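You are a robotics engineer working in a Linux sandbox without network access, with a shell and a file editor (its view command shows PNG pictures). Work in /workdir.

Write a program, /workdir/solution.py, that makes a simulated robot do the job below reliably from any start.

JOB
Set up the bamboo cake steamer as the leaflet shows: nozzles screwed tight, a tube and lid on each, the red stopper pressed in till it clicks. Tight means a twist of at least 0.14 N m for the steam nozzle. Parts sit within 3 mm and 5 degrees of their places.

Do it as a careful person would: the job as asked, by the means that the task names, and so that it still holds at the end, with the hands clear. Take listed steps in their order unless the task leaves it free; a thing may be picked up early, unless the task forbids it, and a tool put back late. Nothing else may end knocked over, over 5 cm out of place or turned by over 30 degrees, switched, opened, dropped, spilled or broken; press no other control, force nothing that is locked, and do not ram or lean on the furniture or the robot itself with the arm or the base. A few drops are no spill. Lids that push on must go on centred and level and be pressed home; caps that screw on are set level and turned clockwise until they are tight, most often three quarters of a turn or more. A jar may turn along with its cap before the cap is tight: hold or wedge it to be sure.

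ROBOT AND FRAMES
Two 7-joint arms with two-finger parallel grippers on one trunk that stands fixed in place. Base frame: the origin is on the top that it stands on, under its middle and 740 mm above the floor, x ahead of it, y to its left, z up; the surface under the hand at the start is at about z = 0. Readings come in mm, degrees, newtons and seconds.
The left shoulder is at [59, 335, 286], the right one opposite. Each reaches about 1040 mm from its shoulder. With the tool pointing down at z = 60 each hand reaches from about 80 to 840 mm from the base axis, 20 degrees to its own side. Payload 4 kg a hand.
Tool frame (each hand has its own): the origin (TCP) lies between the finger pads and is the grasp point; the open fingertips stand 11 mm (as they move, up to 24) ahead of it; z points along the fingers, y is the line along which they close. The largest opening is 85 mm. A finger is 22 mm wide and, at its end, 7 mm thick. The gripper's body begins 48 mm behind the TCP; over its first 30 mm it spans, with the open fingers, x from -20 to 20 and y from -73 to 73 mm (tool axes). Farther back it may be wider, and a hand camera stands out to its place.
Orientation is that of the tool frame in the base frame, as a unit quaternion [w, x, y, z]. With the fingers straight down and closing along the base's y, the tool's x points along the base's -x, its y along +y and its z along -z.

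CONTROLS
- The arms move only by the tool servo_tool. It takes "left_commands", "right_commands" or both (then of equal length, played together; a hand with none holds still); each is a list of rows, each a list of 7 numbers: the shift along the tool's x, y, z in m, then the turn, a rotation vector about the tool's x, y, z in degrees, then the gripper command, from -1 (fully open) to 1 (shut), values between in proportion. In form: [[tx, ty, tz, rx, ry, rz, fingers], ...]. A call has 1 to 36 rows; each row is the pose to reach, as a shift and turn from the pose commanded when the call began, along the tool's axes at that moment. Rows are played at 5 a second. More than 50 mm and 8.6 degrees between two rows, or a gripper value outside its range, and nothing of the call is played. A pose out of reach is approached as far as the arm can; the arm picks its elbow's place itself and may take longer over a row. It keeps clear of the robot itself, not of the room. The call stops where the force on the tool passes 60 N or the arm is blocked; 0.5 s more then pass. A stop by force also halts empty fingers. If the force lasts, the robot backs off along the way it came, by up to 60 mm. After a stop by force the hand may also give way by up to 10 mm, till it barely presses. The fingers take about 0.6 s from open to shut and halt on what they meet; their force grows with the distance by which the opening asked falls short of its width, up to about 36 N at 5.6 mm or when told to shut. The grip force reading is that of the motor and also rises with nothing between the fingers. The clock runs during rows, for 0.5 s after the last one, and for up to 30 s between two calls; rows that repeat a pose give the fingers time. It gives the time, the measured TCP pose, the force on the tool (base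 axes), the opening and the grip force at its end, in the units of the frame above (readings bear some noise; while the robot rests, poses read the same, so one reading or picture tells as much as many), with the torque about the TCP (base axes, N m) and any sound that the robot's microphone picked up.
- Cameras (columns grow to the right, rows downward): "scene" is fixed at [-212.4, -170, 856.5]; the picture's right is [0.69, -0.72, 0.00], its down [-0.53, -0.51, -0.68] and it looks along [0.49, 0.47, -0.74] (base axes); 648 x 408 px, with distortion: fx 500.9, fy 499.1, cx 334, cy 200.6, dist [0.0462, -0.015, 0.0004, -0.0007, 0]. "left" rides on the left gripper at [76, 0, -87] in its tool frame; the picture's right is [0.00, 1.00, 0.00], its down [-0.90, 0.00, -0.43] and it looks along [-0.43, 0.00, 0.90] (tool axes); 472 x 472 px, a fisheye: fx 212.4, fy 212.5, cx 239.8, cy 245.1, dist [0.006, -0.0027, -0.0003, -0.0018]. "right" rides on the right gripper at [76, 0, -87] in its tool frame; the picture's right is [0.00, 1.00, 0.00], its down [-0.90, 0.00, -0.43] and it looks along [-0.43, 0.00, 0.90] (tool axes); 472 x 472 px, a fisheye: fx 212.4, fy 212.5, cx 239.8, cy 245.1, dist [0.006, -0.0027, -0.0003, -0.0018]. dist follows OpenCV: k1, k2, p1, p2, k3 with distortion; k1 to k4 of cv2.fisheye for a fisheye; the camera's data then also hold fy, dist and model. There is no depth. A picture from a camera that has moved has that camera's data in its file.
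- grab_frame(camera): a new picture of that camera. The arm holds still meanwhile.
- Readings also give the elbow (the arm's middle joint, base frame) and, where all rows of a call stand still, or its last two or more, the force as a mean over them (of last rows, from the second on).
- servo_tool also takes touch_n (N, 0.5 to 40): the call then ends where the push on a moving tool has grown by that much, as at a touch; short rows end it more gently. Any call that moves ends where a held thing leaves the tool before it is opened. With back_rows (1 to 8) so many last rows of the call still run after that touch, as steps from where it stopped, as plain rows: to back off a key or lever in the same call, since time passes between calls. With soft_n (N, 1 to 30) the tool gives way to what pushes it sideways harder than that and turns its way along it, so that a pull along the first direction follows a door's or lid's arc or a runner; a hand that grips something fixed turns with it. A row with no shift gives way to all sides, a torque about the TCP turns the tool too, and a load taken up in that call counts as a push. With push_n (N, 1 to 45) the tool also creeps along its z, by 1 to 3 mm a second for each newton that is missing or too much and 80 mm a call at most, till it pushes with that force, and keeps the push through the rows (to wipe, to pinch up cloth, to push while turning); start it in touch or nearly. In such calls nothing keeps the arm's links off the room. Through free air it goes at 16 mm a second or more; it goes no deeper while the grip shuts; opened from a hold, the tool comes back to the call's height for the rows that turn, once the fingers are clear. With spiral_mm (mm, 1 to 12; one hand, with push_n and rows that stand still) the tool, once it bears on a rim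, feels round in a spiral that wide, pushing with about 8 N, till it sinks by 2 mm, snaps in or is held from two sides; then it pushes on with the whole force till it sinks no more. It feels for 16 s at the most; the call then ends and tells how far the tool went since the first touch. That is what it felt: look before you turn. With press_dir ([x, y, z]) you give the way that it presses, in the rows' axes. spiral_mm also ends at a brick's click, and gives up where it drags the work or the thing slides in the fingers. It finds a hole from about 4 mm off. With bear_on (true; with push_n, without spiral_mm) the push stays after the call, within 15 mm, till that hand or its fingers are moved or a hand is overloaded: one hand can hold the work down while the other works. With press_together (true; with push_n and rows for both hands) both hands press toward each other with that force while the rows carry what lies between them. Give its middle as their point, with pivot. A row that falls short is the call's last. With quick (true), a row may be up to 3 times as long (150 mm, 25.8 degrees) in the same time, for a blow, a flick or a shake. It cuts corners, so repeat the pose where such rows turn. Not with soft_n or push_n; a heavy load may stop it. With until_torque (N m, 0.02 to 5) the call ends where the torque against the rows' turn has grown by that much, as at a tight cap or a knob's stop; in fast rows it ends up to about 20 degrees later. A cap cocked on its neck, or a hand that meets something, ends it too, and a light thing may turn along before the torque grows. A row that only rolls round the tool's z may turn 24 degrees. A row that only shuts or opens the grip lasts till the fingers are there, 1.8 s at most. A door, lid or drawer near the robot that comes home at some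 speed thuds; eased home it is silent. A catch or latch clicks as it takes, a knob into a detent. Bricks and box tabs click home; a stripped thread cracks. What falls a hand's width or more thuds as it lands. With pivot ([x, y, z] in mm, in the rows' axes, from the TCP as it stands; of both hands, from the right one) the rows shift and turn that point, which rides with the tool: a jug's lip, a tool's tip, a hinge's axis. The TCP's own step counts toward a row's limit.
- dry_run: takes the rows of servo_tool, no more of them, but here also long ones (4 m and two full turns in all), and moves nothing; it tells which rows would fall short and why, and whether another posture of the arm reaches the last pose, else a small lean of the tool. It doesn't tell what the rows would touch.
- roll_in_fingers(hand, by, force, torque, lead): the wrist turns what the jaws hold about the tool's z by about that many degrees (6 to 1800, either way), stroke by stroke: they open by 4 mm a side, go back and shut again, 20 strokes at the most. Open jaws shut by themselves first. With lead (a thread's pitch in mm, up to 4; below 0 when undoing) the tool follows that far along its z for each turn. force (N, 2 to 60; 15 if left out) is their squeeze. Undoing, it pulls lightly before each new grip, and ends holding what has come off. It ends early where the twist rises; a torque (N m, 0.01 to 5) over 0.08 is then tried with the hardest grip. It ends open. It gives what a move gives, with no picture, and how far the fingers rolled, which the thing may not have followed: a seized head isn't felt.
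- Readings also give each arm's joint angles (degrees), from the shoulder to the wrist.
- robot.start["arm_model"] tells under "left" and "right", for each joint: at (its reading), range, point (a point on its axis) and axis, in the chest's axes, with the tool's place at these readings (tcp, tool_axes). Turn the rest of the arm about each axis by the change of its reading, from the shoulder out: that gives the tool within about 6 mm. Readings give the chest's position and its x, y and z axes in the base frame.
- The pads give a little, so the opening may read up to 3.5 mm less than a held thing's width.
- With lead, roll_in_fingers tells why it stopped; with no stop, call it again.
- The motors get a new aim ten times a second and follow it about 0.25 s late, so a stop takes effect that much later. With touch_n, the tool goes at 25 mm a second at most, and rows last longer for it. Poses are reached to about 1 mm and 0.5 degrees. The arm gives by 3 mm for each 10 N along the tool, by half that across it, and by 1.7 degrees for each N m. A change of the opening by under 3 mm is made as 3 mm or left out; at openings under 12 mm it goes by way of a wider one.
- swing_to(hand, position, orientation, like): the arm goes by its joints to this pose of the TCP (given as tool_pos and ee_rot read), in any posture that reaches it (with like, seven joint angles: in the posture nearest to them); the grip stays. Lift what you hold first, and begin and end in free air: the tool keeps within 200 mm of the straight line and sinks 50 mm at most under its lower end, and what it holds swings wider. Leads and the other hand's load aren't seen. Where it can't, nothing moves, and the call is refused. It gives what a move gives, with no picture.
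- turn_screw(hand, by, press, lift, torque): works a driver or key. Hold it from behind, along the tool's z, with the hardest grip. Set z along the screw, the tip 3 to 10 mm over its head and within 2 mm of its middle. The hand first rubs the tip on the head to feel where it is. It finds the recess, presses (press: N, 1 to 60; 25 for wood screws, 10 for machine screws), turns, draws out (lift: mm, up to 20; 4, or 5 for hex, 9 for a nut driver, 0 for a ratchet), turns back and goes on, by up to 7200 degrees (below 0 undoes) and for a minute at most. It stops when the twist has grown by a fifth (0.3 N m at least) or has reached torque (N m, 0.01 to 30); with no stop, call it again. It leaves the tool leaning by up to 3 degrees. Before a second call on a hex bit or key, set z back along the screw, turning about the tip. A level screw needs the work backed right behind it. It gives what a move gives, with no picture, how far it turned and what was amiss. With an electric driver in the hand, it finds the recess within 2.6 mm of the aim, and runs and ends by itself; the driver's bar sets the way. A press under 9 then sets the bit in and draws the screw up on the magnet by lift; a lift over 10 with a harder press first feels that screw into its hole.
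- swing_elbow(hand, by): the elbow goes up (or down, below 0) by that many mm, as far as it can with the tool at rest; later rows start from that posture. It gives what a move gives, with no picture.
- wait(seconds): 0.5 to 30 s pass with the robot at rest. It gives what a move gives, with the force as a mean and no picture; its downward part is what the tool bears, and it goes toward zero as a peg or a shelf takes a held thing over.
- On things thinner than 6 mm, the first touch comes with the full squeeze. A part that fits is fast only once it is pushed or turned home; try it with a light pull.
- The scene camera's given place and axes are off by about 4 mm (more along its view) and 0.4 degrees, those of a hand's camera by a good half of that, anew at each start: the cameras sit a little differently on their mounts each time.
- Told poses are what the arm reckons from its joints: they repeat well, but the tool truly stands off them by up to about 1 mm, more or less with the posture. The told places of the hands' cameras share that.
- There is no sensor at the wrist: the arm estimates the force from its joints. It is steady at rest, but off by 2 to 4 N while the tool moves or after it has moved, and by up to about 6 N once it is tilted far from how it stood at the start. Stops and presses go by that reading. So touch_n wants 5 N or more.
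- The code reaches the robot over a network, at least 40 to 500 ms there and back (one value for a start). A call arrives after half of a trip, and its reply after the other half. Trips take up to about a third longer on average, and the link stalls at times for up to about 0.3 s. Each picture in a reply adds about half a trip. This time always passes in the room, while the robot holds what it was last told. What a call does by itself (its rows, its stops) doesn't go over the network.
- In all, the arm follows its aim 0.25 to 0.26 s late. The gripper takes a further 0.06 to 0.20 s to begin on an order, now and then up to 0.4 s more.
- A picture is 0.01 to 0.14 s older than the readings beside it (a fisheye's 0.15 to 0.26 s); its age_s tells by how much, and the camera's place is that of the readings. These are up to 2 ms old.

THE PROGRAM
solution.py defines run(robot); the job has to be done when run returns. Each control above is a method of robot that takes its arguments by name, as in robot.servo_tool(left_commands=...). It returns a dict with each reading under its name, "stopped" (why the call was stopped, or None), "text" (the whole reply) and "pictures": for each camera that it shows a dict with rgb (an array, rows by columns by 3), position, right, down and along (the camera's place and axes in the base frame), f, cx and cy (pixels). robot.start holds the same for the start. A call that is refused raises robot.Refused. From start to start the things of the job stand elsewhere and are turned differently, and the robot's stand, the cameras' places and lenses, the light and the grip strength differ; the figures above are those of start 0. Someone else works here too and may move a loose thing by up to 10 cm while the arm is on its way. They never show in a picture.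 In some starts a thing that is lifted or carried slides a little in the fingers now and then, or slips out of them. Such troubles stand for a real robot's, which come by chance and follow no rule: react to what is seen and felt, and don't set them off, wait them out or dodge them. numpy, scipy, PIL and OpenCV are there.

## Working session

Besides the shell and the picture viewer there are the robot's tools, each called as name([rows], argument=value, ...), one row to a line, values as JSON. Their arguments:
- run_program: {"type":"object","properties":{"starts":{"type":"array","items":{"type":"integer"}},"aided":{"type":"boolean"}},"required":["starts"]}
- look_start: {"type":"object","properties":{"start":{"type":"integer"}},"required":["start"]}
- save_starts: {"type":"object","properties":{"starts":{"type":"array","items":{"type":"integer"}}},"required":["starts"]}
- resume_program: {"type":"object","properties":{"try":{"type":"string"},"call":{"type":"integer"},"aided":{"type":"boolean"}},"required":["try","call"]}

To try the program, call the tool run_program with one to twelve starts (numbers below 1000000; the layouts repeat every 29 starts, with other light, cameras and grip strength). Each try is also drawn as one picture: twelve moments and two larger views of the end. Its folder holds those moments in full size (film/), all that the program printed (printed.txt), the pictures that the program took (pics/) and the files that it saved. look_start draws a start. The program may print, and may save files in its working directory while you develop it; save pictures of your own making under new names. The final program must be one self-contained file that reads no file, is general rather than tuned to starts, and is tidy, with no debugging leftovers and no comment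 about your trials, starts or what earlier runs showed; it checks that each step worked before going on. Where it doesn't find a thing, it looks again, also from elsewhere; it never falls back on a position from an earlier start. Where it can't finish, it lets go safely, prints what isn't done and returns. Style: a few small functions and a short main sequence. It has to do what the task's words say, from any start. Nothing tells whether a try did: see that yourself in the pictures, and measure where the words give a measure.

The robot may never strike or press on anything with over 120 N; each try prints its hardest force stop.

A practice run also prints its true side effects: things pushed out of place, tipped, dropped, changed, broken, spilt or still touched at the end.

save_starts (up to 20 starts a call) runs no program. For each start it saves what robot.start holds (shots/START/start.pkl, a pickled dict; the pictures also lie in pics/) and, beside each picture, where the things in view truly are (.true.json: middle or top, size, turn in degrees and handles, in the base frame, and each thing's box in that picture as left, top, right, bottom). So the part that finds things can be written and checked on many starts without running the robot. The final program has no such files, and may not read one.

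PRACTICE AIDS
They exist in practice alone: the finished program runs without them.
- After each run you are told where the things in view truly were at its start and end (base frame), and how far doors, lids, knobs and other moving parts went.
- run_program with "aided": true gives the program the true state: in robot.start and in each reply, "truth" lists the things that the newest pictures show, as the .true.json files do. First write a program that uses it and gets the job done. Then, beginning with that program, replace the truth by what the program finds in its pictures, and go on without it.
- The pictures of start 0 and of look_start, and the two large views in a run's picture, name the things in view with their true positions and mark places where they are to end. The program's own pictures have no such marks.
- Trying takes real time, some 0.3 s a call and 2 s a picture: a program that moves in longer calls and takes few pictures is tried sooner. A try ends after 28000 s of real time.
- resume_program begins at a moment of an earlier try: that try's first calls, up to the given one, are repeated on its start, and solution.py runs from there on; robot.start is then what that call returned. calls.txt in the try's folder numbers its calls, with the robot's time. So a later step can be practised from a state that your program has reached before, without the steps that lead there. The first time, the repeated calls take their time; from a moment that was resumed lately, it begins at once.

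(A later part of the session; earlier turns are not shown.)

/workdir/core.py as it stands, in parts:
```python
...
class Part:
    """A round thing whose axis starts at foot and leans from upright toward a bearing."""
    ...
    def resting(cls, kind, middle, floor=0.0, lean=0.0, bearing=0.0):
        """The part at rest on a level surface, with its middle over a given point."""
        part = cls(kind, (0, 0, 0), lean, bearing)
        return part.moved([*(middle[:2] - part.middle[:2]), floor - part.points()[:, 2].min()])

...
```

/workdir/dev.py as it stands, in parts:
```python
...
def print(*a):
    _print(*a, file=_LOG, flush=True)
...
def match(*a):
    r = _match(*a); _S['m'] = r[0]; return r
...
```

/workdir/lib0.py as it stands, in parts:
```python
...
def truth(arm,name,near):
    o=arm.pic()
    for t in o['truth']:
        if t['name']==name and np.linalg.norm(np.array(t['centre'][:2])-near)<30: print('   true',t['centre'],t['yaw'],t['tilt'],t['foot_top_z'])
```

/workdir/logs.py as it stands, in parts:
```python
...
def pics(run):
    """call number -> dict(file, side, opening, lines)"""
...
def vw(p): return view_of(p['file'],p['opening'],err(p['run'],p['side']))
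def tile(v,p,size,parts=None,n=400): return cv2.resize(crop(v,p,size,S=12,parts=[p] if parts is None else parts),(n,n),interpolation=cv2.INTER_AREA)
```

```bash
cd /workdir && for s in 54 56 35 68; do tail -2 runs/014_start$s/log.txt | cut -c1-200; cat runs/014_start$s/printed.txt | tail -3; done; sed -n '/#56 /,/#72 /p' runs/014_start50/log.txt | grep -v "pic\|find_p" | cut -c1-250; python3 - <<'E'
from logs import *
P=pics('014_start50')
ims=[]
for n in (55,66):
    v=vw(P[n]); c=(357,-285) if n==55 else (177,150)
    ims.append(tile(v,Part.resting('stopper',np.array([*c,0.]),0,90,26 if n==55 else 80),60))
cv2.imwrite('o.png',np.hstack(ims))
E
```

```text
  #254 679.2 l servo_t left_=13 [343.5 378.3 114.5 -30.    0.4] F[2.9 2.2 0.9] Tz-0.01 o50.4 J[-30  19 -25 130  14  34  24]  
  #256 pic left ODD steam nozzle [343.0, 378.0, 17.0] tilt 109 ODD filler stopper [394.0, 451.0, 16.0] tilt 90
FAILED stopper 0
  #308 671.8 l servo_t left_=3 touch=9 [359.1 169.3 111.8 -59.8  -0.2] F[-0.3 -0.9 -0.1] Tz0.02 o50.4 J[ 23  22  -6 122   3  36  28]  
  #309 673.5 l servo_t left_=1 [359.2 169.2 112.1 -59.8  -0.3] F[-0.6 -0.9 -0.3] Tz-0.06 o28.8 J[ 23  22  -6 122   3  36  28]  
FAILED stopper 0
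  #337 732.6 l servo_t left_=6 [ 344.2 -212.2  115.1   30.3   -0.1] F[0.8 1.5 1.3] Tz-0.01 o50.8 J[ 60  51  -4  63   4  66 -95]  
  #339 pic left ODD filler stopper [386.0, -187.0, 16.0] tilt 90
FAILED stopper 0
  #691 1856.3 l servo_t left_=2 [ 442.4   61.7  261.5 -154.8    1.1] F[ 0.1 -0.5  0. ] Tz0.04 o67.2 J[ 17  26 -28  85  14  72 108]  
  #693 pic left ODD tube lid [92.0, -155.0, 15.0] tilt 123 ODD filler stopper [182.0, -422.0, 16.0] tilt 90
FAILED stopper 0
FAILED lid 3
  #56 127.1 r servo_t right=3 touch=9 [ 360.3 -291.2   29.3  -48.7   20.2] F[-1.6 -1.   0.4] Tz0.04 o54.0 J[  7  40  19 121 -37  44  -7]  
  #57 129.0 r servo_t right=1 [ 360.6 -291.1   29.8  -48.7   20.1] F[-1.4 -0.9  0.8] Tz0.05 o32.0 J[  7  39  19 121 -37  44  -7]  
    insert: False cpu 0.0
    resting_place: [180.  150.   14.5] lean 0.0 0.0 pose [168.  153.2  35.7 345.  -58. ] cpu 0.4
  #58 134.8 r servo_t right=20 [227.8  62.5  75.4  -8.4 -41.1] F[ 0.   0.4 -0.3] Tz0.23 o32.0 J[ 108   44   20  112   42   42 -137]  
  #59 137.6 r servo_t right=6 [167.9 153.4  55.3 -15.1 -58.1] F[-0.3  0.4  1.7] Tz0.13 o32.0 J[ 102   65   -6   78   52   84 -150]  
  #60 140.2 r servo_t right=2 touch=6 [167.8 152.9  22.  -15.1 -58. ] F[1.  0.  3.6] Tz0.02 o29.6 J[ 102   68   -5   77   52   82 -152] TOUCH 
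  #61 141.4 r servo_t right=1 [167.8 152.9  21.8 -15.1 -57.9] F[1.1 0.4 2.5] Tz0.01 o51.2 J[ 102   68   -5   77   52   82 -152]  
  #62 142.6 r servo_t right=2 [168.1 153.1 102.2 -15.1 -57.9] F[-0.5  1.5 -0.8] Tz-0.28 o51.2 J[ 102   59   -5   79   51   86 -146]  
fit stopper 0 - it needs a new grip
  #63 143.8 r servo_t right=1 [168.1 153.3 101.9 -15.2 -58. ] F[-1.2  0.9 -0.5] Tz-0.17 o60.5 J[ 102   60   -5   79   51   86 -146]  
  #64 145.5 r servo_t right=4 [168.1 153.  260.5 -15.2 -57.9] F[ 0.  -0.5 -0.4] Tz0.09 o60.5 J[ 101   45   -6   75   51   98 -133]  
== stopper seat 0 clock 146.8 real 124
    choose: stopper [177.7 151.3  15.7] lean 90.0 b 80 right held lean 60 pose [179.2 159.9  28.3  80.   30. ] cpu 0.4
  #67 149.6 r servo_t right=20 [176.  224.5 225.5  -2.2 -46.1] F[-0.1  0.1  0. ] Tz-0.05 o54.3 J[  95   45  -10   73   52   84 -122]  {'right hand out of reach, approached as far as the arm can': 'row 4 (row 4: the arm would meet the other arm; short
  #68 150.9 r servo_t right=18 [176.  225.2 225.4  -2.1 -45.7] F[-0.2  0.3 -1.4] Tz-0.01 o54.3 J[  95   45  -11   73   52   83 -122]  {'right hand out of reach, approached as far as the arm can': 'row 2 (row 2: the arm would meet the other arm; short
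  #69 152.2 r servo_t right=18 [176.3 225.3 225.5  -2.2 -45.7] F[ 0.1  0.  -1.3] Tz0.08 o54.3 J[  95   45  -11   73   52   83 -122]  {'right hand out of reach, approached as far as the arm can': 'row 2 (row 2: the arm would meet the other arm; short 
fit stopper 0 - the arm does not get there
  #70 153.7 r servo_t right=1 [176.3 225.3 225.5  -2.2 -45.7] F[ 0.   0.  -1.3] Tz0.08 o60.5 J[  95   45  -11   73   52   83 -122]  
  #71 154.6 r servo_t right=1 [176.4 225.6 232.9  -2.2 -45.7] F[-0.7  0.1 -1.1] Tz-0.08 o60.5 J[  95   44  -11   72   51   84 -121]  {'right hand out of reach, approached as far as the arm can': 'row 1 (row 1: the arm would meet the other arm; short 
== stopper seat 0 clock 155.9 real 133
    choose: stopper [177.7 151.3  15.7] lean 90.0 b 80 right held lean 60 pose [179.2 159.9  28.3  80.   30. ] cpu 0.3
  #74 158.0 r servo_t right=18 [176.5 225.5 232.5  -2.2 -45.7] F[-0.8  0.7  0.1] Tz-0.09 o54.3 J[  95   45  -11   72   51   84 -121]  {'right hand out of reach, approached as far as the arm can': 'row 2 (row 2: the arm would meet the other arm; short
  #75 159.2 r servo_t right=18 [176.4 225.5 232.6  -2.2 -45.7] F[ 0.3  0.1 -0.8] Tz-0.13 o54.3 J[  95   44  -11   72   51   84 -121]  {'right hand out of reach, approached as far as the arm can': 'row 2 (row 2: the arm would meet the other arm; short
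  #76 160.4 r servo_t right=18 [176.4 225.5 232.4  -2.2 -45.7] F[ 0.3  0.2 -0.7] Tz-0.13 o54.3 J[  95   44  -11   72   51   84 -121]  {'right hand out of reach, approached as far as the arm can': 'row 2 (row 2: the arm would meet the other arm; short
fit stopper 0 - the arm does not get there
  #77 161.9 r servo_t right=1 [176.4 225.7 232.7  -2.2 -45.7] F[ 0.1  0.4 -1.7] Tz0.02 o60.5 J[  95   45  -11   72   51   84 -121]  
  #78 162.8 r servo_t right=1 [176.2 225.3 238.8  -2.2 -45.7] F[-0.5  0.8 -1.4] Tz-0.14 o60.5 J[  95   44  -11   71   51   85 -120]  {'right hand out of reach, approached as far as the arm can': 'row 1 (row 1: the arm would meet the other arm; short 
== stopper seat 0 clock 164.1 real 142
    choose: stopper [177.7 151.3  15.7] lean 90.0 b 80 right held lean 60 pose [179.2 159.9  28.3  80.   30. ] cpu 0.3
  #81 166.3 r servo_t right=18 [176.1 225.4 238.5  -2.2 -45.7] F[ 0.   1.  -1.4] Tz-0.09 o54.3 J[  95   44  -11   72   51   84 -121]  {'right hand out of reach, approached as far as the arm can': 'row 2 (row 2: the arm would meet the other arm; short
  #82 167.5 r servo_t right=18 [176.2 225.3 238.4  -2.2 -45.7] F[ 0.   1.1 -1.5] Tz-0.10 o54.3 J[  95   44  -11   72   51   84 -121]  {'right hand out of reach, approached as far as the arm can': 'row 2 (row 2: the arm would meet the other arm; short
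  #83 168.7 r servo_t right=18 [176.2 225.3 238.3  -2.3 -45.7] F[ 0.8  1.  -1.2] Tz-0.13 o54.3 J[  95   44  -11   71   51   85 -120]  {'right hand out of reach, approached as far as the arm can': 'row 2 (row 2: the arm would meet the other arm; short
fit stopper 0 - the arm does not get there
  #84 170.2 r servo_t right=1 [176.2 225.3 238.4  -2.2 -45.7] F[0.4 0.6 0.6] Tz-0.09 o60.5 J[  95   44  -11   72   51   84 -121]  
  #85 171.1 r servo_t right=1 [176.2 225.3 238.3  -2.2 -45.7] F[0.4 0.7 0.5] Tz-0.10 o60.5 J[  95   44  -11   72   51   84 -121]  {'right hand out of reach, approached as far as the arm can': 'row 1 (row 1: the arm would meet the other arm; short by 
== stopper seat 0 clock 172.5 real 150
    choose: stopper [177.7 151.3  15.7] lean 90.0 b 80 right held lean 60 pose [179.2 159.9  28.3  80.   30. ] cpu 0.3
  #88 174.6 r servo_t right=18 [176.2 225.3 238.3  -2.2 -45.7] F[0.3 0.7 0.5] Tz-0.10 o54.3 J[  95   44  -11   72   51   84 -121]  {'right hand out of reach, approached as far as the arm can': 'row 2 (row 2: the arm would meet the other arm; short by
  #89 175.8 r servo_t right=18 [176.2 225.3 238.3  -2.2 -45.7] F[0.3 0.7 0.5] Tz-0.11 o54.3 J[  95   44  -11   72   51   84 -121]  {'right hand out of reach, approached as far as the arm can': 'row 2 (row 2: the arm would meet the other arm; short by
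  #90 177.0 r servo_t right=18 [176.6 225.5 238.1  -2.2 -45.7] F[-0.8  0.6  0.6] Tz-0.05 o54.3 J[  95   44  -11   71   51   85 -120]  {'right hand out of reach, approached as far as the arm can': 'row 2 (row 2: the arm would meet the other arm; short
fit stopper 0 - the arm does not get there
  #91 178.5 r servo_t right=1 [176.6 225.5 238.2  -2.2 -45.7] F[-1.5 -0.1 -0.2] Tz-0.01 o60.5 J[  95   44  -10   72   51   84 -121]  
  #92 179.5 r servo_t right=1 [176.6 225.5 238.1  -2.2 -45.7] F[-1.6 -0.2 -0.2] Tz-0.01 o60.5 J[  95   44  -10   72   51   84 -121]  {'right hand out of reach, approached as far as the arm can': 'row 1 (row 1: the arm would meet the other arm; short 
== stopper seat 0 clock 180.8 real 158
    choose: stopper [177.7 151.3  15.7] lean 90.0 b 80 right held lean 60 pose [179.2 159.9  28.3  80.   30. ] cpu 0.3
  #95 182.9 r servo_t right=18 [176.6 225.5 238.   -2.2 -45.7] F[-0.4 -0.1 -0.2] Tz0.01 o54.3 J[  95   44  -11   71   51   85 -120]  {'right hand out of reach, approached as far as the arm can': 'row 2 (row 2: the arm would meet the other arm; short 
  #96 184.1 r servo_t right=18 [176.5 225.5 238.1  -2.2 -45.7] F[ 0.3 -0.8  0.9] Tz0.11 o54.3 J[  95   44  -10   72   51   84 -121]  {'right hand out of reach, approached as far as the arm can': 'row 2 (row 2: the arm would meet the other arm; short 
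  #97 185.2 r servo_t right=18 [176.6 225.5 238.   -2.2 -45.7] F[ 0.2 -0.8  0.9] Tz0.11 o54.3 J[  95   44  -10   72   51   84 -121]  {'right hand out of reach, approached as far as the arm can': 'row 2 (row 2: the arm would meet the other arm; short 
fit stopper 0 - the arm does not get there
  #98 186.7 r servo_t right=1 [176.5 225.5 238.2  -2.3 -45.7] F[0.1 0.5 0. ] Tz0.13 o60.5 J[  95   44  -11   71   51   85 -120]  
  #99 188.6 r servo_t right=1 [176.4 224.8 260.4  -2.1 -45.5] F[ 0.1 -0.5 -1.2] Tz0.12 o60.5 J[  84   47  -35   70   65   96 -125]  
== stopper seat 0 clock 189.9 real 166
    choose: stopper [177.7 151.3  15.7] lean 90.0 b 80 right held lean 60 pose [179.2 159.9  28.3  80.   30. ] cpu 0.3
  #102 192.1 r servo_t right=18 [175.3 226.9 260.6  -2.1 -45.7] F[ 0.1 -0.3 -2. ] Tz0.10 o54.3 J[  84   47  -35   69   65   96 -124]  {'right hand out of reach, approached as far as the arm can': 'row 2 (row 2: the arm would meet the other arm; short
  #103 193.7 r swing_e by=100 [175.6 226.5 260.4  -1.8 -45.4] F[ 0.   0.4 -0.6] Tz0.00 o54.3 J[  92   44  -17   70   54   89 -120]  {'right hand out of reach, approached as far as the arm can': 'row 1'}
  #104 194.9 r servo_t right=18 [175.8 226.5 260.3  -1.8 -45.4] F[-0.1  0.3 -0.5] Tz0.01 o54.3 J[  92   44  -17   70   54   89 -120]  {'right hand out of reach, approached as far as the arm can': 'row 2 (row 2: the arm would meet the other arm; short
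  #105 196.1 r servo_t right=18 [175.8 226.5 260.3  -1.8 -45.4] F[-0.1  0.4 -0.6] Tz0.00 o54.3 J[  92   44  -17   70   54   89 -120]  {'right hand out of reach, approached as far as the arm can': 'row 2 (row 2: the arm would meet the other arm; short
fit stopper 0 - the arm does not get there
  #106 199.0 r servo_t right=1 [176.1 226.7 260.2  -1.7 -45.2] F[-0.2  0.6 -0.8] Tz-0.01 o60.5 J[  77   53  -53   69   76  106 -127]  
  #107 199.9 r servo_t right=1 [175.8 226.6 260.1  -1.8 -45.3] F[0.5 0.  0.2] Tz0.08 o60.5 J[  77   52  -52   69   75  105 -128]  
== stopper seat 0 clock 201.2 real 177
    choose: stopper [177.7 151.3  15.7] lean 90.0 b 80 right held lean 60 pose [179.2 159.9  28.3  80.   30. ] cpu 0.3
  #110 203.3 r servo_t right=18 [176.  226.8 260.4  -1.7 -45.2] F[ 0.4  0.1 -1. ] Tz0.17 o54.3 J[  78   52  -50   69   74  104 -127]  {'right hand out of reach, approached as far as the arm can': 'row 2 (row 2: the arm would meet the other arm; short
  #111 204.4 r swing_e by=100 [176.  226.8 260.3  -1.8 -45.3] F[ 0.2  0.6 -0.9] Tz-0.01 o54.3 J[  79   50  -46   69   71  102 -126]  {'right hand out of reach, approached as far as the arm can': 'row 1'}
  #112 205.7 r servo_t right=18 [176.2 226.6 260.4  -1.8 -45.3] F[ 0.4 -0.1 -0.9] Tz0.13 o54.3 J[  79   50  -46   69   71  102 -127]  {'right hand out of reach, approached as far as the arm can': 'row 2 (row 2: the arm would meet the other arm; short
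  #113 207.8 r swing_e by=100 [176.  226.8 260.5  -1.8 -45.3] F[-0.1 -0.2 -0.6] Tz0.02 o54.3 J[  94   43  -12   70   52   87 -118]  {'right hand out of reach, approached as far as the arm can': 'row 1'}
  #114 209.0 r servo_t right=18 [176.1 226.7 260.3  -1.8 -45.3] F[-0.2 -0.3 -0.5] Tz0.01 o54.3 J[  94   43  -12   70   52   87 -118]  {'right hand out of reach, approached as far as the arm can': 'row 2 (row 2: the arm would meet the other arm; short
fit stopper 0 - the arm does not get there
  #115 210.5 r servo_t right=1 [176.1 226.7 260.3  -1.8 -45.3] F[-0.2 -0.2 -0.5] Tz0.01 o60.5 J[  94   43  -12   70   52   87 -118]  
  #116 211.4 r servo_t right=1 [176.1 226.7 260.2  -1.9 -45.3] F[-0.4  0.1 -1.3] Tz0.01 o60.5 J[  94   43  -12   70   51   87 -118]  
== stopper seat 0 clock 212.7 real 188
    choose: stopper [179.3 150.8  15.7] lean 90.0 b 80 right held lean 60 pose [180.8 159.4  28.3  80.   30. ] cpu 0.3
  #119 214.8 r servo_t right=18 [175.4 227.8 260.1  -1.8 -45.3] F[ 0.8 -1.  -1. ] Tz0.21 o54.3 J[  94   43  -12   70   52   87 -118]  {'right hand out of reach, approached as far as the arm can': 'row 2 (row 2: the arm would meet the other arm; short
  #120 216.0 r servo_t right=18 [175.4 227.8 260.2  -1.9 -45.3] F[ 0.8 -1.  -1. ] Tz0.22 o54.3 J[  94   43  -12   70   52   87 -118]  {'right hand out of reach, approached as far as the arm can': 'row 2 (row 2: the arm would meet the other arm; short
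  #121 217.2 r servo_t right=18 [175.4 227.8 260.1  -1.4 -45.3] F[ 0.5 -0.1 -0.8] Tz0.14 o54.3 J[  94   43  -12   70   52   87 -118]  {'right hand out of reach, approached as far as the arm can': 'row 2 (row 2: the arm would meet the other arm; short
fit stopper 0 - the arm does not get there
  #122 218.6 r servo_t right=1 [175.4 227.7 260.2  -1.3 -45.3] F[-0.3  0.5  0. ] Tz0.12 o60.5 J[  94   43  -12   70   52   86 -118]  
  #123 219.6 r servo_t right=1 [175.4 227.7 260.1  -1.3 -45.3] F[-0.1  0.5  0. ] Tz0.12 o60.5 J[  94   43  -12   70   52   86 -118]  
== stopper seat 0 clock 220.9 real 196
    choose: stopper [179.3 150.8  15.7] lean 90.0 b 80 right held lean 60 pose [180.8 159.4  28.3  80.   30. ] cpu 0.3
  #126 223.2 r servo_t right=17 [175.4 227.7 260.1  -1.3 -45.3] F[-0.2  0.6  0. ] Tz0.11 o54.3 J[  94   43  -12   70   52   86 -118]  {'right hand out of reach, approached as far as the arm can': 'row 2 (row 2: the arm would meet the other arm; short
  #127 224.3 r servo_t right=17 [175.4 227.7 259.9  -1.3 -45.3] F[ 0.8  0.6 -1.2] Tz0.10 o54.3 J[  94   43  -12   70   52   87 -118]  {'right hand out of reach, approached as far as the arm can': 'row 2 (row 2: the arm would meet the other arm; short
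  #128 225.5 r servo_t right=17 [175.7 229.9 260.5  -1.3 -44.8] F[-0.1 -0.4 -1.3] Tz0.16 o54.3 J[  94   43  -12   70   51   86 -118]  {'right hand out of reach, approached as far as the arm can': 'row 2 (row 2: the arm would meet the other arm; short
fit stopper 0 - the arm does not get there
  #129 227.0 r servo_t right=1 [175.7 229.9 260.4  -1.3 -44.8] F[ 0.  -0.5 -1.3] Tz0.16 o60.5 J[  94   43  -12   70   51   86 -118]  
  #130 229.6 r servo_t right=1 [175.5 230.  260.3  -1.3 -44.6] F[-0.1 -0.2 -0.1] Tz0.10 o60.5 J[  76   54  -56   68   78  107 -127]  
== stopper seat 0 clock 230.9 real 204
    choose: stopper [178.6 157.5  14.5] lean 0.0 b 0 right held lean 0 pose [178.6 157.5  36.  330.    0. ] cpu 0.3
  #133 234.4 r servo_t right=9 [178.9 156.8 114.4 -30.1  -0.1] F[-0.4 -1.   1.6] Tz0.12 o54.3 J[  43   56  -65   90   53   70 -148]  
  #134 236.9 r swing_e by=100 [179.  156.9 114.9 -30.1  -0.1] F[-0.3 -1.6 -0.9] Tz-0.13 o54.3 J[  66   39  -17   91   14   53 -118]  
    sight stopper at [177.4 150.6  15.7] score 0.95 q 0.66 -> [-0.3 -1.  -0. ] (90.0, 75) true [177.0, 150.0, 16.0] tilt 90 z [-3.0, 35.0]
< truncated lines 106-348 >
...F[ 0.6  0.3 -0.8] Tz0.06 o39.3 J[-1 10 41 98 -7 74  9]  {'right hand out of reach, approached as far as the arm can': 'row 1'}
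  #368 974.6 l servo_t left_=20 [ 274.9 -104.1  185.2  -64.6    0.4] F[ 1.4 -1.5 -0.9] Tz0.16 o38.7 J[ 50  32 -21  88  13  62 -10]  
  #369 977.1 l servo_t left_=7 [ 246.8 -308.2  117.8  -74.8   -0.4] F[ 3.6 -4.   0. ] Tz0.31 o38.7 J[ 67  60 -20  46  18  76  -6]  
    sight lid at [ 246.3 -307.2   17. ] score 0.93 q 0.87 -> [ 0.1 -0.7  0. ] (0.0, 0) true [246.0, -307.0, 17.0] tilt 0 z [0.0, 34.0]
  #372 983.8 l servo_t left_=3 touch=9 [ 246.6 -307.1   41.3  -75.3   -0. ] F[ 1.3 -2.8  0.9] Tz0.30 o38.7 J[ 67  65 -19  50  18  68  -7]  
  #373 985.4 l servo_t left_=1 [ 246.5 -307.3   41.7  -75.3   -0. ] F[ 1.4 -2.9  1.1] Tz0.32 o16.8 J[ 67  65 -19  50  18  68  -7]  
DROP lid
  #374 989.6 l servo_t left_=12 [338.3   7.8 230.2 -45.3   0. ] F[ 1.4 -1.6  0.3] Tz0.14 o85.2 J[ 37  21 -16  96   6  64 -10]  {'heard': 'thud'}
  #375 992.2 l servo_t left_=1 [338.3   7.9 229.9 -44.9   0.1] F[ 2.  -1.1  0.9] Tz0.13 o0.0 J[ 37  21 -16  96   6  64 -10]  
fit lid 2 - the lid is not in the fingers
  #376 994.1 l servo_t left_=1 [338.3   8.3 229.8 -44.9   0.1] F[ 3.6 -1.7  0. ] Tz0.20 o59.5 J[ 37  21 -16  96   6  64 -10]  
  #377 995.2 l servo_t left_=1 [337.6   8.6 260.2 -44.9   0.3] F[ 1.8 -0.7  0.8] Tz0.20 o59.5 J[ 37  20 -16  92   6  69 -10]  
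== lid seat 2 clock 996.6 real 1573
    choose: lid [ 405.2 -164.5   96.7] lean 121.0 b 260 right held lean 80 pose [ 404.8 -167.1  111.7  260.    41. ] cpu 0.4
  #380 1003.2 l servo_t left_=18 [363.9 542.5 299.   34.8  -0.1] F[ 2.8 -2.9  1.5] Tz0.17 o59.5 J[-15  10  24  98  -4  73   5]  
  #381 1007.6 r servo_t right=17 [ 404.6 -166.7  171.   -99.8   41.1] F[-0.3 -0.2  0.6] Tz0.16 o67.2 J[ 15  23  29 129 -67  59 -36]  
    sight lid at [ 391.4 -184.4   96.7] score 1.00 q 0.17 -> None None 
    choose: lid [ 391.4 -184.4   96.7] lean 121.0 b 140 right held lean 130 pose [ 398.4 -190.2  115.1  140.    -9. ] cpu 0.4
  #384 1015.3 r servo_t right=20 [ 281.9 -299.4  147.    -5.6   21.5] F[ 0.1  1.4 -1.1] Tz0.19 o67.2 J[ 20  20  21 123 -10  60   2]  
  #385 1020.3 r servo_t right=20 [ 398.7 -190.6  175.4 -220.4   -8.9] F[ 2.1 -1.7 -1.4] Tz0.10 o67.2 J[  3  22 -18 108  -2  56 121]  
    sight lid at [ 367.7 -176.7   98. ] score 0.99 q 0.22 -> None None 
    choose: lid [436.9  31.   96.7] lean 121.0 b 20 left held lean 80 pose [439.4  31.9 111.7  20.   41. ] cpu 1.4
  #388 1029.4 r servo_t right=20 [ 412.2 -373.8  246.7   48.5   -4.6] F[ 1.2  1.6 -1.3] Tz-0.15 o67.2 J[ -7   9   4 109  -6  60  62]  
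  #389 1034.0 r servo_t right=18 [ 363.  -542.6  300.5  -35.2   -0.1] F[ 1.1  0.8 -1.3] Tz-0.14 o67.2 J[-16   9  22  98  -4  73   4]  
  #390 1038.5 l servo_t left_=17 [439.7  31.7 172.   20.   41.1] F[ 4.5 -2.9  0. ] Tz-0.26 o66.8 J[ 22  52   2  64 -27  96 -36]  
    sight lid at [436.9  31.   96.7] score 0.00 q 0.21 -> None None 
fit lid 2 - the lid is not as it was seen
  #393 1042.8 l servo_t left_=1 [439.9  32.  172.3  20.1  41. ] F[ 4.5 -3.   0.2] Tz-0.24 o66.8 J[ 22  52   2  64 -27  96 -36]  
  #394 1044.1 l servo_t left_=2 [440.4  32.  260.1  20.2  40.8] F[ 3.6 -0.9 -1.4] Tz0.04 o66.8 J[ 22  47   1  57 -28 107 -42]  
== lid seat 2 clock 1045.6 real 1616
    choose: lid [ 367.7 -176.7   98. ] lean 0.0 b 0 left held lean 0 pose [ 367.7 -176.7  122.5  255.     0. ] cpu 0.6
  #397 1053.7 l servo_t left_=20 [418.5 -46.6 228.8 -71.2  11. ] F[ 0.4 -2.6  2.8] Tz0.16 o38.7 J[ 42  41 -14  64  12  87  16]  
  #398 1056.4 l servo_t left_=8 [ 368.1 -176.2  182.2 -105.    -0.2] F[ 3.3 -1.8 -1.7] Tz0.25 o38.7 J[ 48  46 -23  63  17  74  36]  
    sight lid at [ 367.8 -186.6   98. ] score 0.92 q 0.28 -> None None 
    choose: lid [ 367.8 -186.6   98. ] lean 0.0 b 0 left held lean 0 pose [ 367.8 -186.6  122.5  255.     0. ] cpu 0.5
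  #401 1061.4 l servo_t left_=3 [ 367.1 -186.8  182.6 -105.    -0.2] F[ 1.2 -2.4  0.6] Tz0.19 o38.7 J[ 49  48 -22  60  17  75  36]  
    sight lid at [ 367.8 -187.3   98. ] score 0.89 q 0.28 -> None None 
    choose: lid [ 367.8 -187.3   98. ] lean 0.0 b 0 left held lean 0 pose [ 367.8 -187.3  122.5  255.     0. ] cpu 0.5
  #404 1066.5 l servo_t left_=3 [ 368.3 -187.   182.6 -105.     0.3] F[ 2.1 -1.1  0.6] Tz0.18 o38.7 J[ 49  48 -22  60  17  76  36]  
    sight lid at [ 367.5 -187.5   98. ] score 0.89 q 0.26 -> None None 
fit lid 2 - the lid is not as it was seen
  #407 1070.9 l servo_t left_=1 [ 368.  -187.1  182.7 -105.2    0.4] F[ 3.6 -0.3 -0.3] Tz0.19 o59.5 J[ 50  48 -22  60  17  75  36]  
  #408 1072.4 l servo_t left_=2 [ 367.7 -187.1  259.8 -105.2    0.3] F[ 3.2 -2.3 -0.3] Tz0.11 o59.5 J[ 50  45 -22  50  16  87  38]  
== lid seat 2 clock 1073.9 real 1645
    choose: lid [ 368.5 -184.6   98. ] lean 0.0 b 0 left held lean 0 pose [ 368.5 -184.6  122.5  225.     0. ] cpu 0.5
  #411 1078.2 l servo_t left_=7 [ 368.6 -184.6  182.7 -135.     0.1] F[ 2.9 -0.7  0.3] Tz0.23 o38.7 J[ 47  49 -28  60  21  76  63]  
    sight tube at [ 352.2 -169.   102. ] score 0.97 q 0.06 -> None None 
    choose: lid [417.9 -39.2  96.7] lean 121.0 b 180 right held lean 160 pose [431.7 -47.1 112.1 510.  -39. ] cpu 2.0
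  #414 1088.2 l servo_t left_=20 [365.2 283.4 261.8 -36.1  -0.1] F[ 2.7 -0.6 -0.4] Tz0.19 o38.7 J[  3   4  -5 112   0  65  27]  
  #415 1092.4 l servo_t left_=16 [362.6 541.9 299.5  34.9   0.3] F[ 3.4 -2.   1. ] Tz0.16 o38.7 J[-20  10  18  98  -3  73   4]  
  #416 1097.4 r servo_t right=20 [ 527.4 -249.8  227.6   63.6  -19.7] F[ 1.2 -1.8 -1.9] Tz0.20 o67.2 J[ -6  21  -6 100 -20  52  76]  
  #417 1102.4 r servo_t right=20 [ 431.   -47.1  199.3 -209.9  -39.1] F[-0.2 -1.6 -1.4] Tz-0.11 o67.2 J[  4  48 -30  73 -11  85 124]  
  #418 1104.0 r servo_t right=1 [ 432.4  -47.7  172.5 -210.   -39.2] F[ 0.5 -3.2 -1.9] Tz-0.12 o67.2 J[  3  50 -30  75 -10  82 125]  
  #419 1105.8 r swing_e by=100 [ 432.3  -47.4  172.6 -210.1  -39.2] F[ 0.3 -1.2 -1.7] Tz0.04 o67.2 J[ 12  47 -12  75 -22  84 135]  {'right hand out of reach, approached as far as the arm can': 'row 1'}
    sight lid at [417.9 -39.2  96.7] score 0.32 q 0.08 -> None None 
    choose: lid [417.7  33.2  96.7] lean 121.0 b 140 right held lean 120 pose [424.3  33.8 115.3 185.    1. ] cpu 2.0
  #422 1114.1 r servo_t right=11 [ 424.6   34.3  175.5 -175.1    1. ] F[ 0.2  0.3 -0.9] Tz0.02 o67.2 J[ 38  35 -12  84   9  61 133]  
    sight lid at [417.7  33.2  96.7] score 0.00 q 0.12 -> None None 
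fit lid 2 - the lid is not as it was seen
  #425 1117.7 r servo_t right=1 [ 424.3   33.4  174.9 -175.2    1. ] F[ 0.8 -0.2 -1.1] Tz0.10 o67.2 J[ 38  35 -12  84   9  61 133]  
  #426 1119.1 r servo_t right=2 [ 424.2   33.1  260.6 -175.2    1.2] F[ 1.4 -0.4 -1.6] Tz0.00 o67.2 J[ 38  30 -12  76   7  74 135]  
== lid seat 2 clock 1120.6 real 1694
    choose: lid [414.2  -0.   96.7] lean 121.0 b 340 right held lean 80 pose [416.8  -0.2 111.7 355.   41. ] cpu 2.9
  #429 1130.4 r servo_t right=20 [ 448.3 -109.8  219.6   40.2   31.3] F[ 2.  -1.7 -1.5] Tz-0.07 o67.2 J[ 44  48  26  61  -9 105  20]  
  #430 1132.7 r servo_t right=7 [416.2   0.5 170.   -5.2  41.1] F[ 1.5 -3.3  0.4] Tz-0.16 o67.2 J[ 41  58  29  57 -40 110 -21]  
    sight lid at [414.2  -0.   96.7] score 0.01 q 0.15 -> None None 
    choose: lid [429.4 -47.2  96.7] lean 121.0 b 160 right held lean 120 pose [436.  -47.8 115.3 175.    1. ] cpu 2.1
  #433 1142.9 r servo_t right=20 [ 513.4  -82.4  162.9 -228.8   10.7] F[ 2.9 -0.8 -0.6] Tz0.19 o67.2 J[38 35  5 87  9 58 92]  
  #434 1145.4 r servo_t right=7 [ 435.8  -47.9  175.8 -185.     1.1] F[ 1.  -0.9 -0.5] Tz0.07 o67.2 J[ 28  29 -13  94   9  57 130]  
    sight lid at [403.6 -67.6  96.7] score 1.00 q 0.00 -> None None 
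    choose: lid [425.2  42.7  96.7] lean 121.0 b 0 left held lean 80 pose [427.9  42.7 111.7   0.   41. ] cpu 2.6
  #437 1155.8 r servo_t right=20 [ 400.1 -273.9  238.    85.8    0.3] F[ 1.3  0.6 -1.4] Tz0.20 o67.2 J[ 16  10   8 110  -1  61  78]  
  #438 1160.8 r servo_t right=20 [ 365.5 -517.1  300.6  -24.7   -0. ] F[ 1.4  2.  -1.6] Tz-0.05 o67.2 J[ -3   8  33 100  -4  73  12]  
  #439 1162.5 r servo_t right=3 [ 363.6 -541.8  300.8  -34.8    0. ] F[-0.9  2.4 -1.1] Tz-0.04 o67.2 J[-3 10 38 98 -7 74  8]  
  #440 1163.8 r swing_e by=100 [ 363.6 -541.8  300.8  -34.7   -0.1] F[-1.   2.4 -1.2] Tz-0.03 o67.2 J[-3 10 38 98 -7 74  8]  {'right hand out of reach, approached as far as the arm can': 'row 1'}
  #441 1168.8 l servo_t left_=19 [430.2  43.7 169.4   0.2  41. ] F[3.8 0.8 1.3] Tz0.34 o66.8 J[ 24  56  -6  56 -14 105 -28]  
    sight lid at [425.2  42.7  96.7] score 0.00 q 0.21 -> None None 
fit lid 2 - the lid is not as it was seen
  #444 1172.6 l servo_t left_=1 [429.9  43.5 169.6   0.3  41.1] F[1.7 0.9 1.7] Tz0.35 o66.8 J[ 24  56  -6  56 -14 104 -28]  
  #445 1174.7 l servo_t left_=2 [430.4  43.4 258.7   0.3  41.1] F[ 2.8 -1.   2. ] Tz0.15 o66.8 J[ 24  52  -6  48 -16 116 -32]  
== lid seat 2 clock 1176.2 real 1754
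    choose: lid [419.8 -49.2  96.7] lean 121.0 b 220 right held lean 150 pose [432.8 -54.  113.5 520.  -29. ] cpu 1.6
  #448 1186.7 l servo_t left_=19 [363.  542.3 302.9  34.8   0.1] F[ 2.1 -2.9 -0.4] Tz0.31 o66.8 J[-21   9  17  97  -3  74   4]  
  #449 1191.7 r servo_t right=20 [ 496.1 -268.5  236.2   64.2  -13.6] F[ 1.6 -1.2 -0.5] Tz0.05 o67.2 J[  5  18   8 101 -18  57  75]  
  #450 1196.6 r servo_t right=20 [ 435.7  -56.5  225.9 -204.4  -28.4] F[ 1.7 -0.7 -1.1] Tz0.02 o67.2 J[ 14  40 -16  73 -12  86 130]  
  #451 1198.2 r servo_t right=3 [ 433.6  -53.7  173.5 -200.1  -29.1] F[ 0.3 -0.5 -1. ] Tz0.18 o67.2 J[ 14  44 -17  76 -10  81 134]  
    sight lid at [419.8 -49.2  96.7] score 0.00 q 0.12 -> None None 
    choose: lid [418.2  28.7  96.7] lean 121.0 b 140 right held lean 130 pose [427.2  27.1 115.1 170.   -9. ] cpu 2.1
  #454 1206.3 r servo_t right=8 [ 427.    27.7  175.1 -189.8   -9.1] F[ 1.  -1.2 -0.9] Tz0.16 o67.2 J[ 31  39 -15  78   2  70 126]  
    sight lid at [410.5   8.8  96.7] score 1.00 q 0.00 -> None None 
    choose: lid [410.5   8.8  96.7] lean 121.0 b 340 right held lean 80 pose [413.2   8.5 111.7 355.   41. ] cpu 2.2
  #457 1216.5 r servo_t right=20 [452.2 -85.8 193.9  31.3  30.2] F[ 1.9 -1.4 -2.8] Tz-0.09 o67.2 J[ 42  50  25  60 -14 103  10]  
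  #458 1218.6 r servo_t right=6 [413.1   9.3 171.4  -4.8  41.3] F[ 0.4 -2.  -1. ] Tz-0.13 o67.2 J[ 40  58  26  56 -38 110 -23]  
    sight lid at [410.5   8.8  96.7] score 0.01 q 0.13 -> None None 
fit lid 2 - the lid is not as it was seen
  #461 1222.2 r servo_t right=1 [413.2   9.8 171.3  -4.7  41.2] F[ 1.2 -2.5 -1.3] Tz-0.14 o67.2 J[ 40  58  26  56 -38 109 -22]  
  #462 1223.8 r servo_t right=2 [412.9   8.9 260.6  -4.8  41.1] F[ 0.4 -0.6 -2.1] Tz-0.07 o67.2 J[ 36  52  17  48 -34 118 -32]  
== lid seat 2 clock 1225.3 real 1805
    choose: lid [  87.  -150.7   17. ] lean 0.0 b 0 left held lean 0 pose [  87.  -150.7   41.5  315.     0. ] cpu 3.5
  #465 1236.0 r servo_t right=19 [ 360.8 -542.2  298.4  -35.2    0.2] F[ 0.7  0.  -1.6] Tz0.08 o67.2 J[ 1 11 45 99 -8 74 10]  
  #466 1237.3 r swing_e by=100 [ 361.  -541.8  298.5  -35.     0.2] F[ 0.7  0.1 -1.6] Tz0.09 o67.2 J[ 2 11 45 99 -8 74 10]  {'right hand out of reach, approached as far as the arm can': 'row 1'}
  #467 1243.4 l servo_t left_=20 [125.9 -55.4 147.7 -44.    0.2] F[ 2.7 -1.2 -0.6] Tz0.27 o38.7 J[ 57  27 -32 110  19  49 -54]  
  #468 1245.2 l servo_t left_=4 [  87.1 -150.7  114.5  -45.    -0. ] F[ 4.2 -3.5  0.6] Tz0.21 o38.7 J[ 69  39 -28  95  22  52 -60]  
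    sight lid at [  85.4 -153.9   17. ] score 0.96 q 0.86 -> [ 0.3 -0.5  0. ] (0.0, -1) true [85.0, -153.0, 17.0] tilt 0 z [0.0, 34.0]
  #471 1253.3 l servo_t left_=3 touch=9 [  86.  -153.9   41.1  -45.     0.2] F[ 2.8 -2.1  1.3] Tz0.17 o38.7 J[ 72  46 -24  97  26  43 -64]  
  #472 1255.8 l servo_t left_=1 [  85.7 -154.8   41.   -45.     0.2] F[ 3.1 -0.8  1.3] Tz0.10 o16.8 J[ 72  46 -24  97  26  43 -64]  
  #473 1258.9 l servo_t left_=10 [325.3 -23.1 229.    0.   -0. ] F[ 1.3 -2.6 -0.9] Tz0.09 o16.8 J[ 39  23 -19  93   8  64 -60]  
    sight tube at [369.4 -23.6 127. ] score 1.00 q 0.94 -> [ 0.  -0.4  0. ] (0.0, -47) true [368.0, -23.0, 126.0] tilt 0 z [86.0, 166.0]
    slide: slid 0.2 values [0.2 7.8] q 0.72 held [ -0.2   0.  -41. ] 0 model [324.8 -23.3 204.9] true [324.0, -24.0, 205.0] tilt 1 z [188.0, 222.0] cpu 0.0
  #476 1262.5 l servo_t left_=2 [369.3 -24.3 215.8  -0.1  -0.1] F[ 2.8 -3.4  0.4] Tz0.40 o16.8 J[ 37  28 -18  89   9  65 -57]  
  #477 1263.6 l servo_t left_=1 [369.1 -24.1 213.5  -0.1   0. ] F[ 3.5 -2.4 -0.6] Tz0.36 o16.8 J[ 37  28 -18  89   9  64 -57]  
  #478 1265.5 l servo_t left_=1 touch=7 [369.4 -23.5 199.3  -0.1   0. ] F[ 3.9 -0.8  1.6] Tz0.20 o16.8 J[ 37  29 -18  91  10  62 -57] TOUCH 
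    insert: True cpu 0.1
  #479 1267.3 l servo_t left_=1 [369.4 -23.5 199.2  -0.1   0. ] F[ 4.  -0.8  1.1] Tz0.23 o39.3 J[ 37  29 -18  91  10  62 -57]  
  #480 1268.6 l servo_t left_=2 [369.7 -22.9 259.9  -0.1  -0. ] F[ 3.3 -0.4 -1.8] Tz0.12 o39.3 J[ 36  25 -18  84   8  71 -55]  
== lid seat 3 clock 1270.1 real 1856
    choose: lid [ 173.5 -101.5   17. ] lean 0.0 b 0 left held lean 0 pose [ 173.5 -101.5   41.5  315.     0. ] cpu 3.3
  #483 1276.9 l servo_t left_=9 [ 173.8 -103.2  114.4  -45.    -0. ] F[ 1.6 -4.1 -0.4] Tz0.19 o39.3 J[ 57  35 -27 102  20  48 -48]  
    sight lid at [ 173.5 -101.5   17. ] score 0.00 q 0.00 -> None None 
    choose: lid [314.2 -84.2  96.7] lean 121.0 b 80 right held lean 80 pose [311.8 -83.1 111.7 155.   41. ] cpu 1.1
  #486 1287.0 l servo_t left_=20 [351.5 510.2 302.3  33.2  -0. ] F[2.7 0.1 0.7] Tz0.19 o39.3 J[-18   6  16 102  -1  73   0]  
  #487 1288.5 l servo_t left_=2 [363.1 542.5 299.8  35.   -0.1] F[ 3.9 -1.2  0.3] Tz0.15 o39.3 J[-20   9  17  98  -3  73   3]  
  #488 1293.4 r servo_t right=20 [ 255.4 -308.1  213.4   78.6   24.4] F[ 0.8 -0.9 -1.2] Tz0.26 o67.2 J[ 38   4   6 128  18  67  36]  
  #489 1297.6 r servo_t right=16 [ 312.5  -83.1  172.7 -205.    41.1] F[1.5 0.1 0.4] Tz0.21 o67.2 J[ 68  25 -13 123  54  60  35]  
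    sight tube at [316.5 -54.4 102. ] score 1.00 q 0.17 -> None None 
  #492 1308.2 r servo_t right=20 [294.4 -89.  291.2  61.2   7.5] F[ 0.1 -1.  -2. ] Tz0.20 o67.2 J[46 11 -1 98  2 78 13]  
  #493 1310.2 r servo_t right=5 [354.4 -66.3 310.3  41.9   0.1] F[-0.2 -1.1 -1.4] Tz0.01 o67.2 J[47 12  6 92 -1 76  2]  
fit lid 3 - no lid is found within reach
FAILED lid 3
  #496 1316.3 r servo_t right=6 [369.7  58.4 260.8  59.9  -0.2] F[ 1.1 -1.1  1.1] Tz0.23 o64.0 J[51 27  0 79  0 73  9]  
  #499 1320.4 r servo_t right=5 [369.4 -24.5 260.4  60.    0.1] F[ 0.7  0.4 -1.3] Tz0.13 o64.4 J[45 20  0 91  0 69 16]  
  #502 1324.5 r servo_t right=5 [ 368.9 -106.4  260.7   60.     0.1] F[ 1.7  0.9 -0.9] Tz0.14 o64.4 J[ 37  13   2 101   0  66  25]  
  #505 1331.2 r servo_t right=18 [ 362.3 -542.7  300.1  -35.     0.1] F[ 1.   0.5 -1.3] Tz-0.09 o64.4 J[-1 11 41 98 -7 74  9]  
  #506 1332.5 r swing_e by=100 [ 362.4 -542.1  300.2  -34.9    0.1] F[ 1.   0.6 -1.4] Tz-0.08 o64.4 J[-1 10 41 98 -7 74  9]  {'right hand out of reach, approached as far as the arm can': 'row 1'}
calls 506 real 1919
```

View /workdir/o.png

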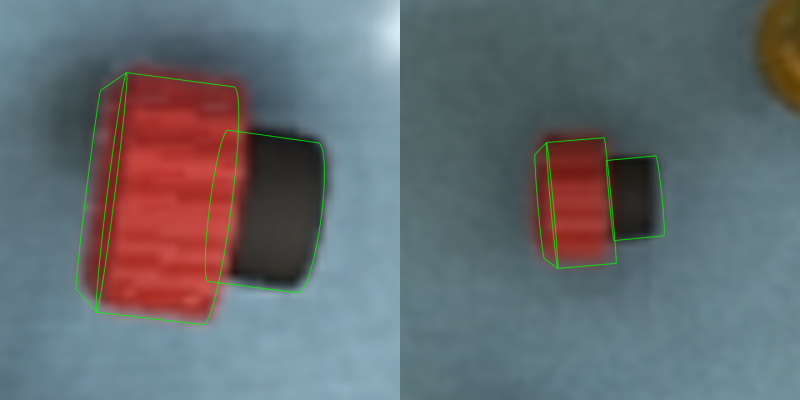

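```bash
cd /workdir
cat > ev.py <<'E'
import sys,re,json,glob,numpy as np
N={'bamboo tube':'tube','tube lid':'lid','steam nozzle':'nozzle','filler stopper':'stopper'}
def nums(s): return [round(float(x)) for x in re.findall(r'-?\d+\.?\d*',s)]
only=sys.argv[2] if len(sys.argv)>2 else None; lim=int(sys.argv[3]) if len(sys.argv)>3 else 420
for r in sorted(glob.glob(f'runs/{sys.argv[1]}*')):
    T={n:t for n,t in map(json.loads,open(r+'/truth.txt'))}; print(r[5:]); step=None; ev=[]; odd=False; want=None
    def flush():
        if odd and (not only or step.split()[0] in only): s=' '.join(ev); print('  ',step,s[:lim]+('...'+s[-30:] if len(s)>lim else ''))
    for l in open(r+'/log.txt'):
        if l.startswith('== '):
            s=' '.join(l.split()[1:4:2])
            if s!=step: flush(); step,ev,odd,seen=s,[],False,None
            continue
        if step is None: continue
        kind=step.split()[0]; e=None
        if l.startswith('DROP'): e='DROP'; odd=True
        elif l.startswith('OFFSET'): e='OFF'; odd=True
        elif l.startswith('FAILED'): e='FAILED'; odd=True
        elif m:=re.match(r'\s+#(\d+) pic',l):
            o=[(*map(round,t['centre']),t['tilt']) for t in T.get(int(m[1])) or [] if N.get(t['name'])==kind and t['centre'][2]<110 and (t['tilt']>15)]
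            if o and o!=seen: e='T'+str(o).replace(' ','')[1:-1]; seen=o; odd=True; e=f'#{m[1]}'+e
        elif m:=re.search(r'choose: \w+ (\[.*?\]) lean (\S+) b (\S+) (\w)\w+ held lean (\S+) pose (\[.*?\])',l):
            p=nums(m[1]); e=f"c{p[0]},{p[1]}{'^'*(p[2]>70)}"+(f"/L{m[2][:-2]}{m[4]}h{m[5]}" if float(m[2]) else m[4])
        elif 'sight' in l and '-> None' in l: e='x'
        elif m:=re.search(r'resting_place: (\[.*?\]) lean (\S+)',l): e=f"put{nums(m[1])[0]},{nums(m[1])[1]}L{m[2][:-2]}"
        elif m:=re.search(r'(\S+) touch=6 .* o(\S+) J',l): e=f'o{m[2]}' if ev and ev[-1].startswith('put') else None
        elif 'spira' in l: e='SPIRAL'; odd=True
        elif 'insert: True' in l: e='IN'
        elif m:=re.match(r'fit .* - (.*)',l):
            e={'it needs':'|','the arm does':'|NOGO','not in the':'|LOST','not as it':'|UNSEEN','met something on':'|BUMP','fingers met':'|MET'}
            e=next((v for k,v in e.items() if k in m[1]),'|'+m[1]); odd|=e!='|'
        if e and not (ev[-2:-1]==[e] and e[0]=='c' ) and ev[-1:]!=[e]: ev.append(e)
    flush()
E
python3 ev.py 014 "" 330
```

```text
014_start35
   stopper 0 c116,215r DROP |LOST #52T(319,130,15,62) c318,130/L65rh70 c322,132r SPIRAL put390,-180L0 o35.6 | #76T(382,-184,15,62) c382,-187r SPIRAL put390,-180L0 o31.2 | #97T(391,-180,16,90) c391,-181/L90rh70 c391,-184r SPIRAL put330,-150L0 o31.2 | #123T(334,-157,16,90) c333,-153r SPIRAL put390,-180L0 o34.8 | #144T(379,-179,16,90) c378,-178...391,-185/L65lh-10 |NOGO FAILED
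   nozzle 1 c444,-230l DROP |LOST #272T(443,-127,17,112) c443,-129/L109rh80 put180,150L0 o26.8 | #297T(179,142,17,109) c180,140/L109lh70 put330,-270L0 o38.7 | c330,-270l DROP |LOST c344,-213l |LOST c343,-212l
014_start50
   stopper 0 c415,-294r DROP |LOST #51T(357,-285,16,90) c358,-285/L90rh70 put180,150L0 o29.6 | #66T(177,150,16,90) c178,151/L90rh60 |NOGO c179,151/L90rh60 |NOGO c179,158r c177,151/L90rh60 c180,156r SPIRAL put240,-60L0 o35.6 | FAILED
   nozzle 1 c105,20r DROP |LOST c149,-4r DROP |LOST c226,-20r OFF SPIRAL IN
   nozzle 3 c109,190r |LOST c106,159r IN
   tube 2 c298,241l OFF SPIRAL IN
   tube 3 c356,308l DROP |LOST #314T(201,163,21,90) c205,160/L90lh60 put180,-180L0 o41.2 | c180,-181l OFF IN
   lid 2 c247,-308l DROP |LOST #379T(349,-62,96,123) c405,-164^/L121rh80 x c391,-184^/L121rh130 x c437,31^/L121lh80 x |UNSEEN c368,-177^l x c368,-187^l x |UNSEEN c368,-185^l x c418,-39^/L121rh160 x c418,33^/L121rh120 x |UNSEEN c414,0^/L121rh80 x c429,-47^/L121rh120 x c425,43^/L121lh80 x |UNSEEN c420,-49^/L121rh150 x c418,29^/L121rh130 x ...121rh80 x |UNSEEN c87,-151l IN
   lid 3 c174,-102l #485T(349,-62,96,123) x c314,-84^/L121rh80 x |no lid is found within reach FAILED
014_start54
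   stopper 0 c460,442l DROP |LOST #26T(364,484,15,62) c371,483l put390,450L0 o18.4 | #49T(394,451,16,90) c395,451/L90lh60 c398,455l |UNSEEN c397,454l c396,451/L90lh60 c398,455l |UNSEEN c396,452/L90lh60 c398,455l c395,452/L90lh60 |UNSEEN c396,453l c395,452/L90lh60 c397,454l |UNSEEN c395,451/L90lh60 c398,455l c395,452/L90lh60 |UNSEEN c397,454l...0lh60 c398,455l |UNSEEN FAILED
   nozzle 2 c424,194l DROP |LOST c213,194l SPIRAL IN
   nozzle 3 c351,364l DROP |LOST #253T(343,378,17,109) c344,378l
014_start56
   stopper 0 c191,28r DROP |LOST #48T(223,-267,15,180) c224,-266/L180rh160 put150,150L90 o31.6 | #71T(138,155,15,62) c150,150/L90rh70 c144,155r SPIRAL put390,-240L0 o34.0 | #96T(393,-232,15,62) c395,-236r SPIRAL put390,-240L0 o31.6 | #117T(385,-233,15,62) c387,-237r SPIRAL put390,-240L0 o32.4 | #138T(386,-242,16,90) c388,-246r SPIRAL put390,...rh50 c395,-238r |UNSEEN FAILED
   nozzle 2 c344,255l DROP |LOST c360,163^l
014_start62
   stopper 0 c211,52r DROP |LOST #45T(237,-9,15,180) |no stopper is found within reach FAILED
   nozzle 2 c125,103r OFF SPIRAL IN
   nozzle 3 c200,233r DROP |LOST c261,203r DROP |LOST c259,212r OFF SPIRAL IN
   tube 1 c416,-273r DROP |LOST #274T(799,-265,20,90) c421,330l OFF IN
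   tube 2 #343T(799,-265,20,90) c326,418l |LOST #398T(311,435,21,90),(799,-265,20,90) c312,437/L90lh60 put180,-120L0 |LOST #457T(150,348,21,90),(799,-265,20,90) |no tube is found within reach FAILED
   tube 3 #557T(150,348,21,90),(799,-265,20,90) |no tube is found within reach FAILED
   lid 1 c226,-48r DROP |LOST #657T(216,116,15,123) c357,-74^r x c220,116/L121rh80 x c320,169^/L121rh80 x |UNSEEN c310,-20^/L121rh130 x c356,-74^r x c395,-50^/L121rh80 x |UNSEEN c398,-81^/L121rh110 x c353,-72^r x c217,117/L121rh80 |UNSEEN c216,118/L121rh80 put240,150L0 |servo_tool was refused: row 1 steps farther than a row can; nothing ...50L0 |NOGO FAILED put150,150L0
014_start68
   stopper 0 c99,86r DROP |LOST #46T(268,34,15,180) c266,36/L180lh150 put180,-420L90 o31.5 | #69T(182,-422,16,90) c181,-424/L90rh50 c179,-426r c183,-422/L90rh50 |UNSEEN c180,-427r c183,-422/L90rh50 c178,-426r |UNSEEN c184,-423/L90rh50 c179,-425r c183,-423/L90rh50 |UNSEEN c180,-426r c182,-423/L90rh50 c179,-426r |UNSEEN c184,-422/L90rh50 c179,...rh50 c179,-426r |UNSEEN FAILED
   nozzle 3 c240,-2r DROP |LOST c327,-152^r IN
   nozzle 2 c113,-10r SPIRAL IN
   tube 2 c280,225l OFF IN
   tube 1 c437,240l DROP |LOST #338T(403,261,21,90) c405,259/L90lh60 x c406,262/L90lh60 x c406,263/L90lh60 x |UNSEEN c405,263/L90lh60 x c405,262/L90lh60 x c407,262/L90lh60 x |UNSEEN c404,263/L90lh60 x c406,262/L90lh60 put240,-150L0 o41.2 | c240,-150l IN
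   lid 3 c132,-120l DROP |LOST #409T(92,-155,15,123) c429,29^/L121lh80 x c360,63^/L121lh80 x c427,63^/L121lh80 x |UNSEEN c447,-114^/L121rh80 x c439,-42^/L121rh160 x c438,53^/L121lh80 x |UNSEEN c383,46^/L121lh150 x c429,66^/L121lh120 x c390,45^l x |UNSEEN c394,45^l x c382,46^/L121rh80 x c434,6^/L121lh130 x |UNSEEN c521,29^/L121lh100 x c45...0 x c390,49^r x |UNSEEN FAILED
   lid 2 c436,55^/L121lh120 #604T(92,-155,15,123) x c422,29^/L121rh80 x c419,63^/L121rh80 x |UNSEEN c442,-118^/L121rh80 x c436,-43^/L121rh160 x c432,-58^/L180rh170 x |UNSEEN c431,-140^/L121lh130 x c431,17^/L121lh120 x c428,-46^/L121lh130 x |UNSEEN c432,37^/L121lh80 x c390,44^l x c434,-72^/L121rh80 x |UNSEEN c437,-134^/L121lh120 x c438,7^...x c436,59^/L121lh120 x |UNSEEN
```

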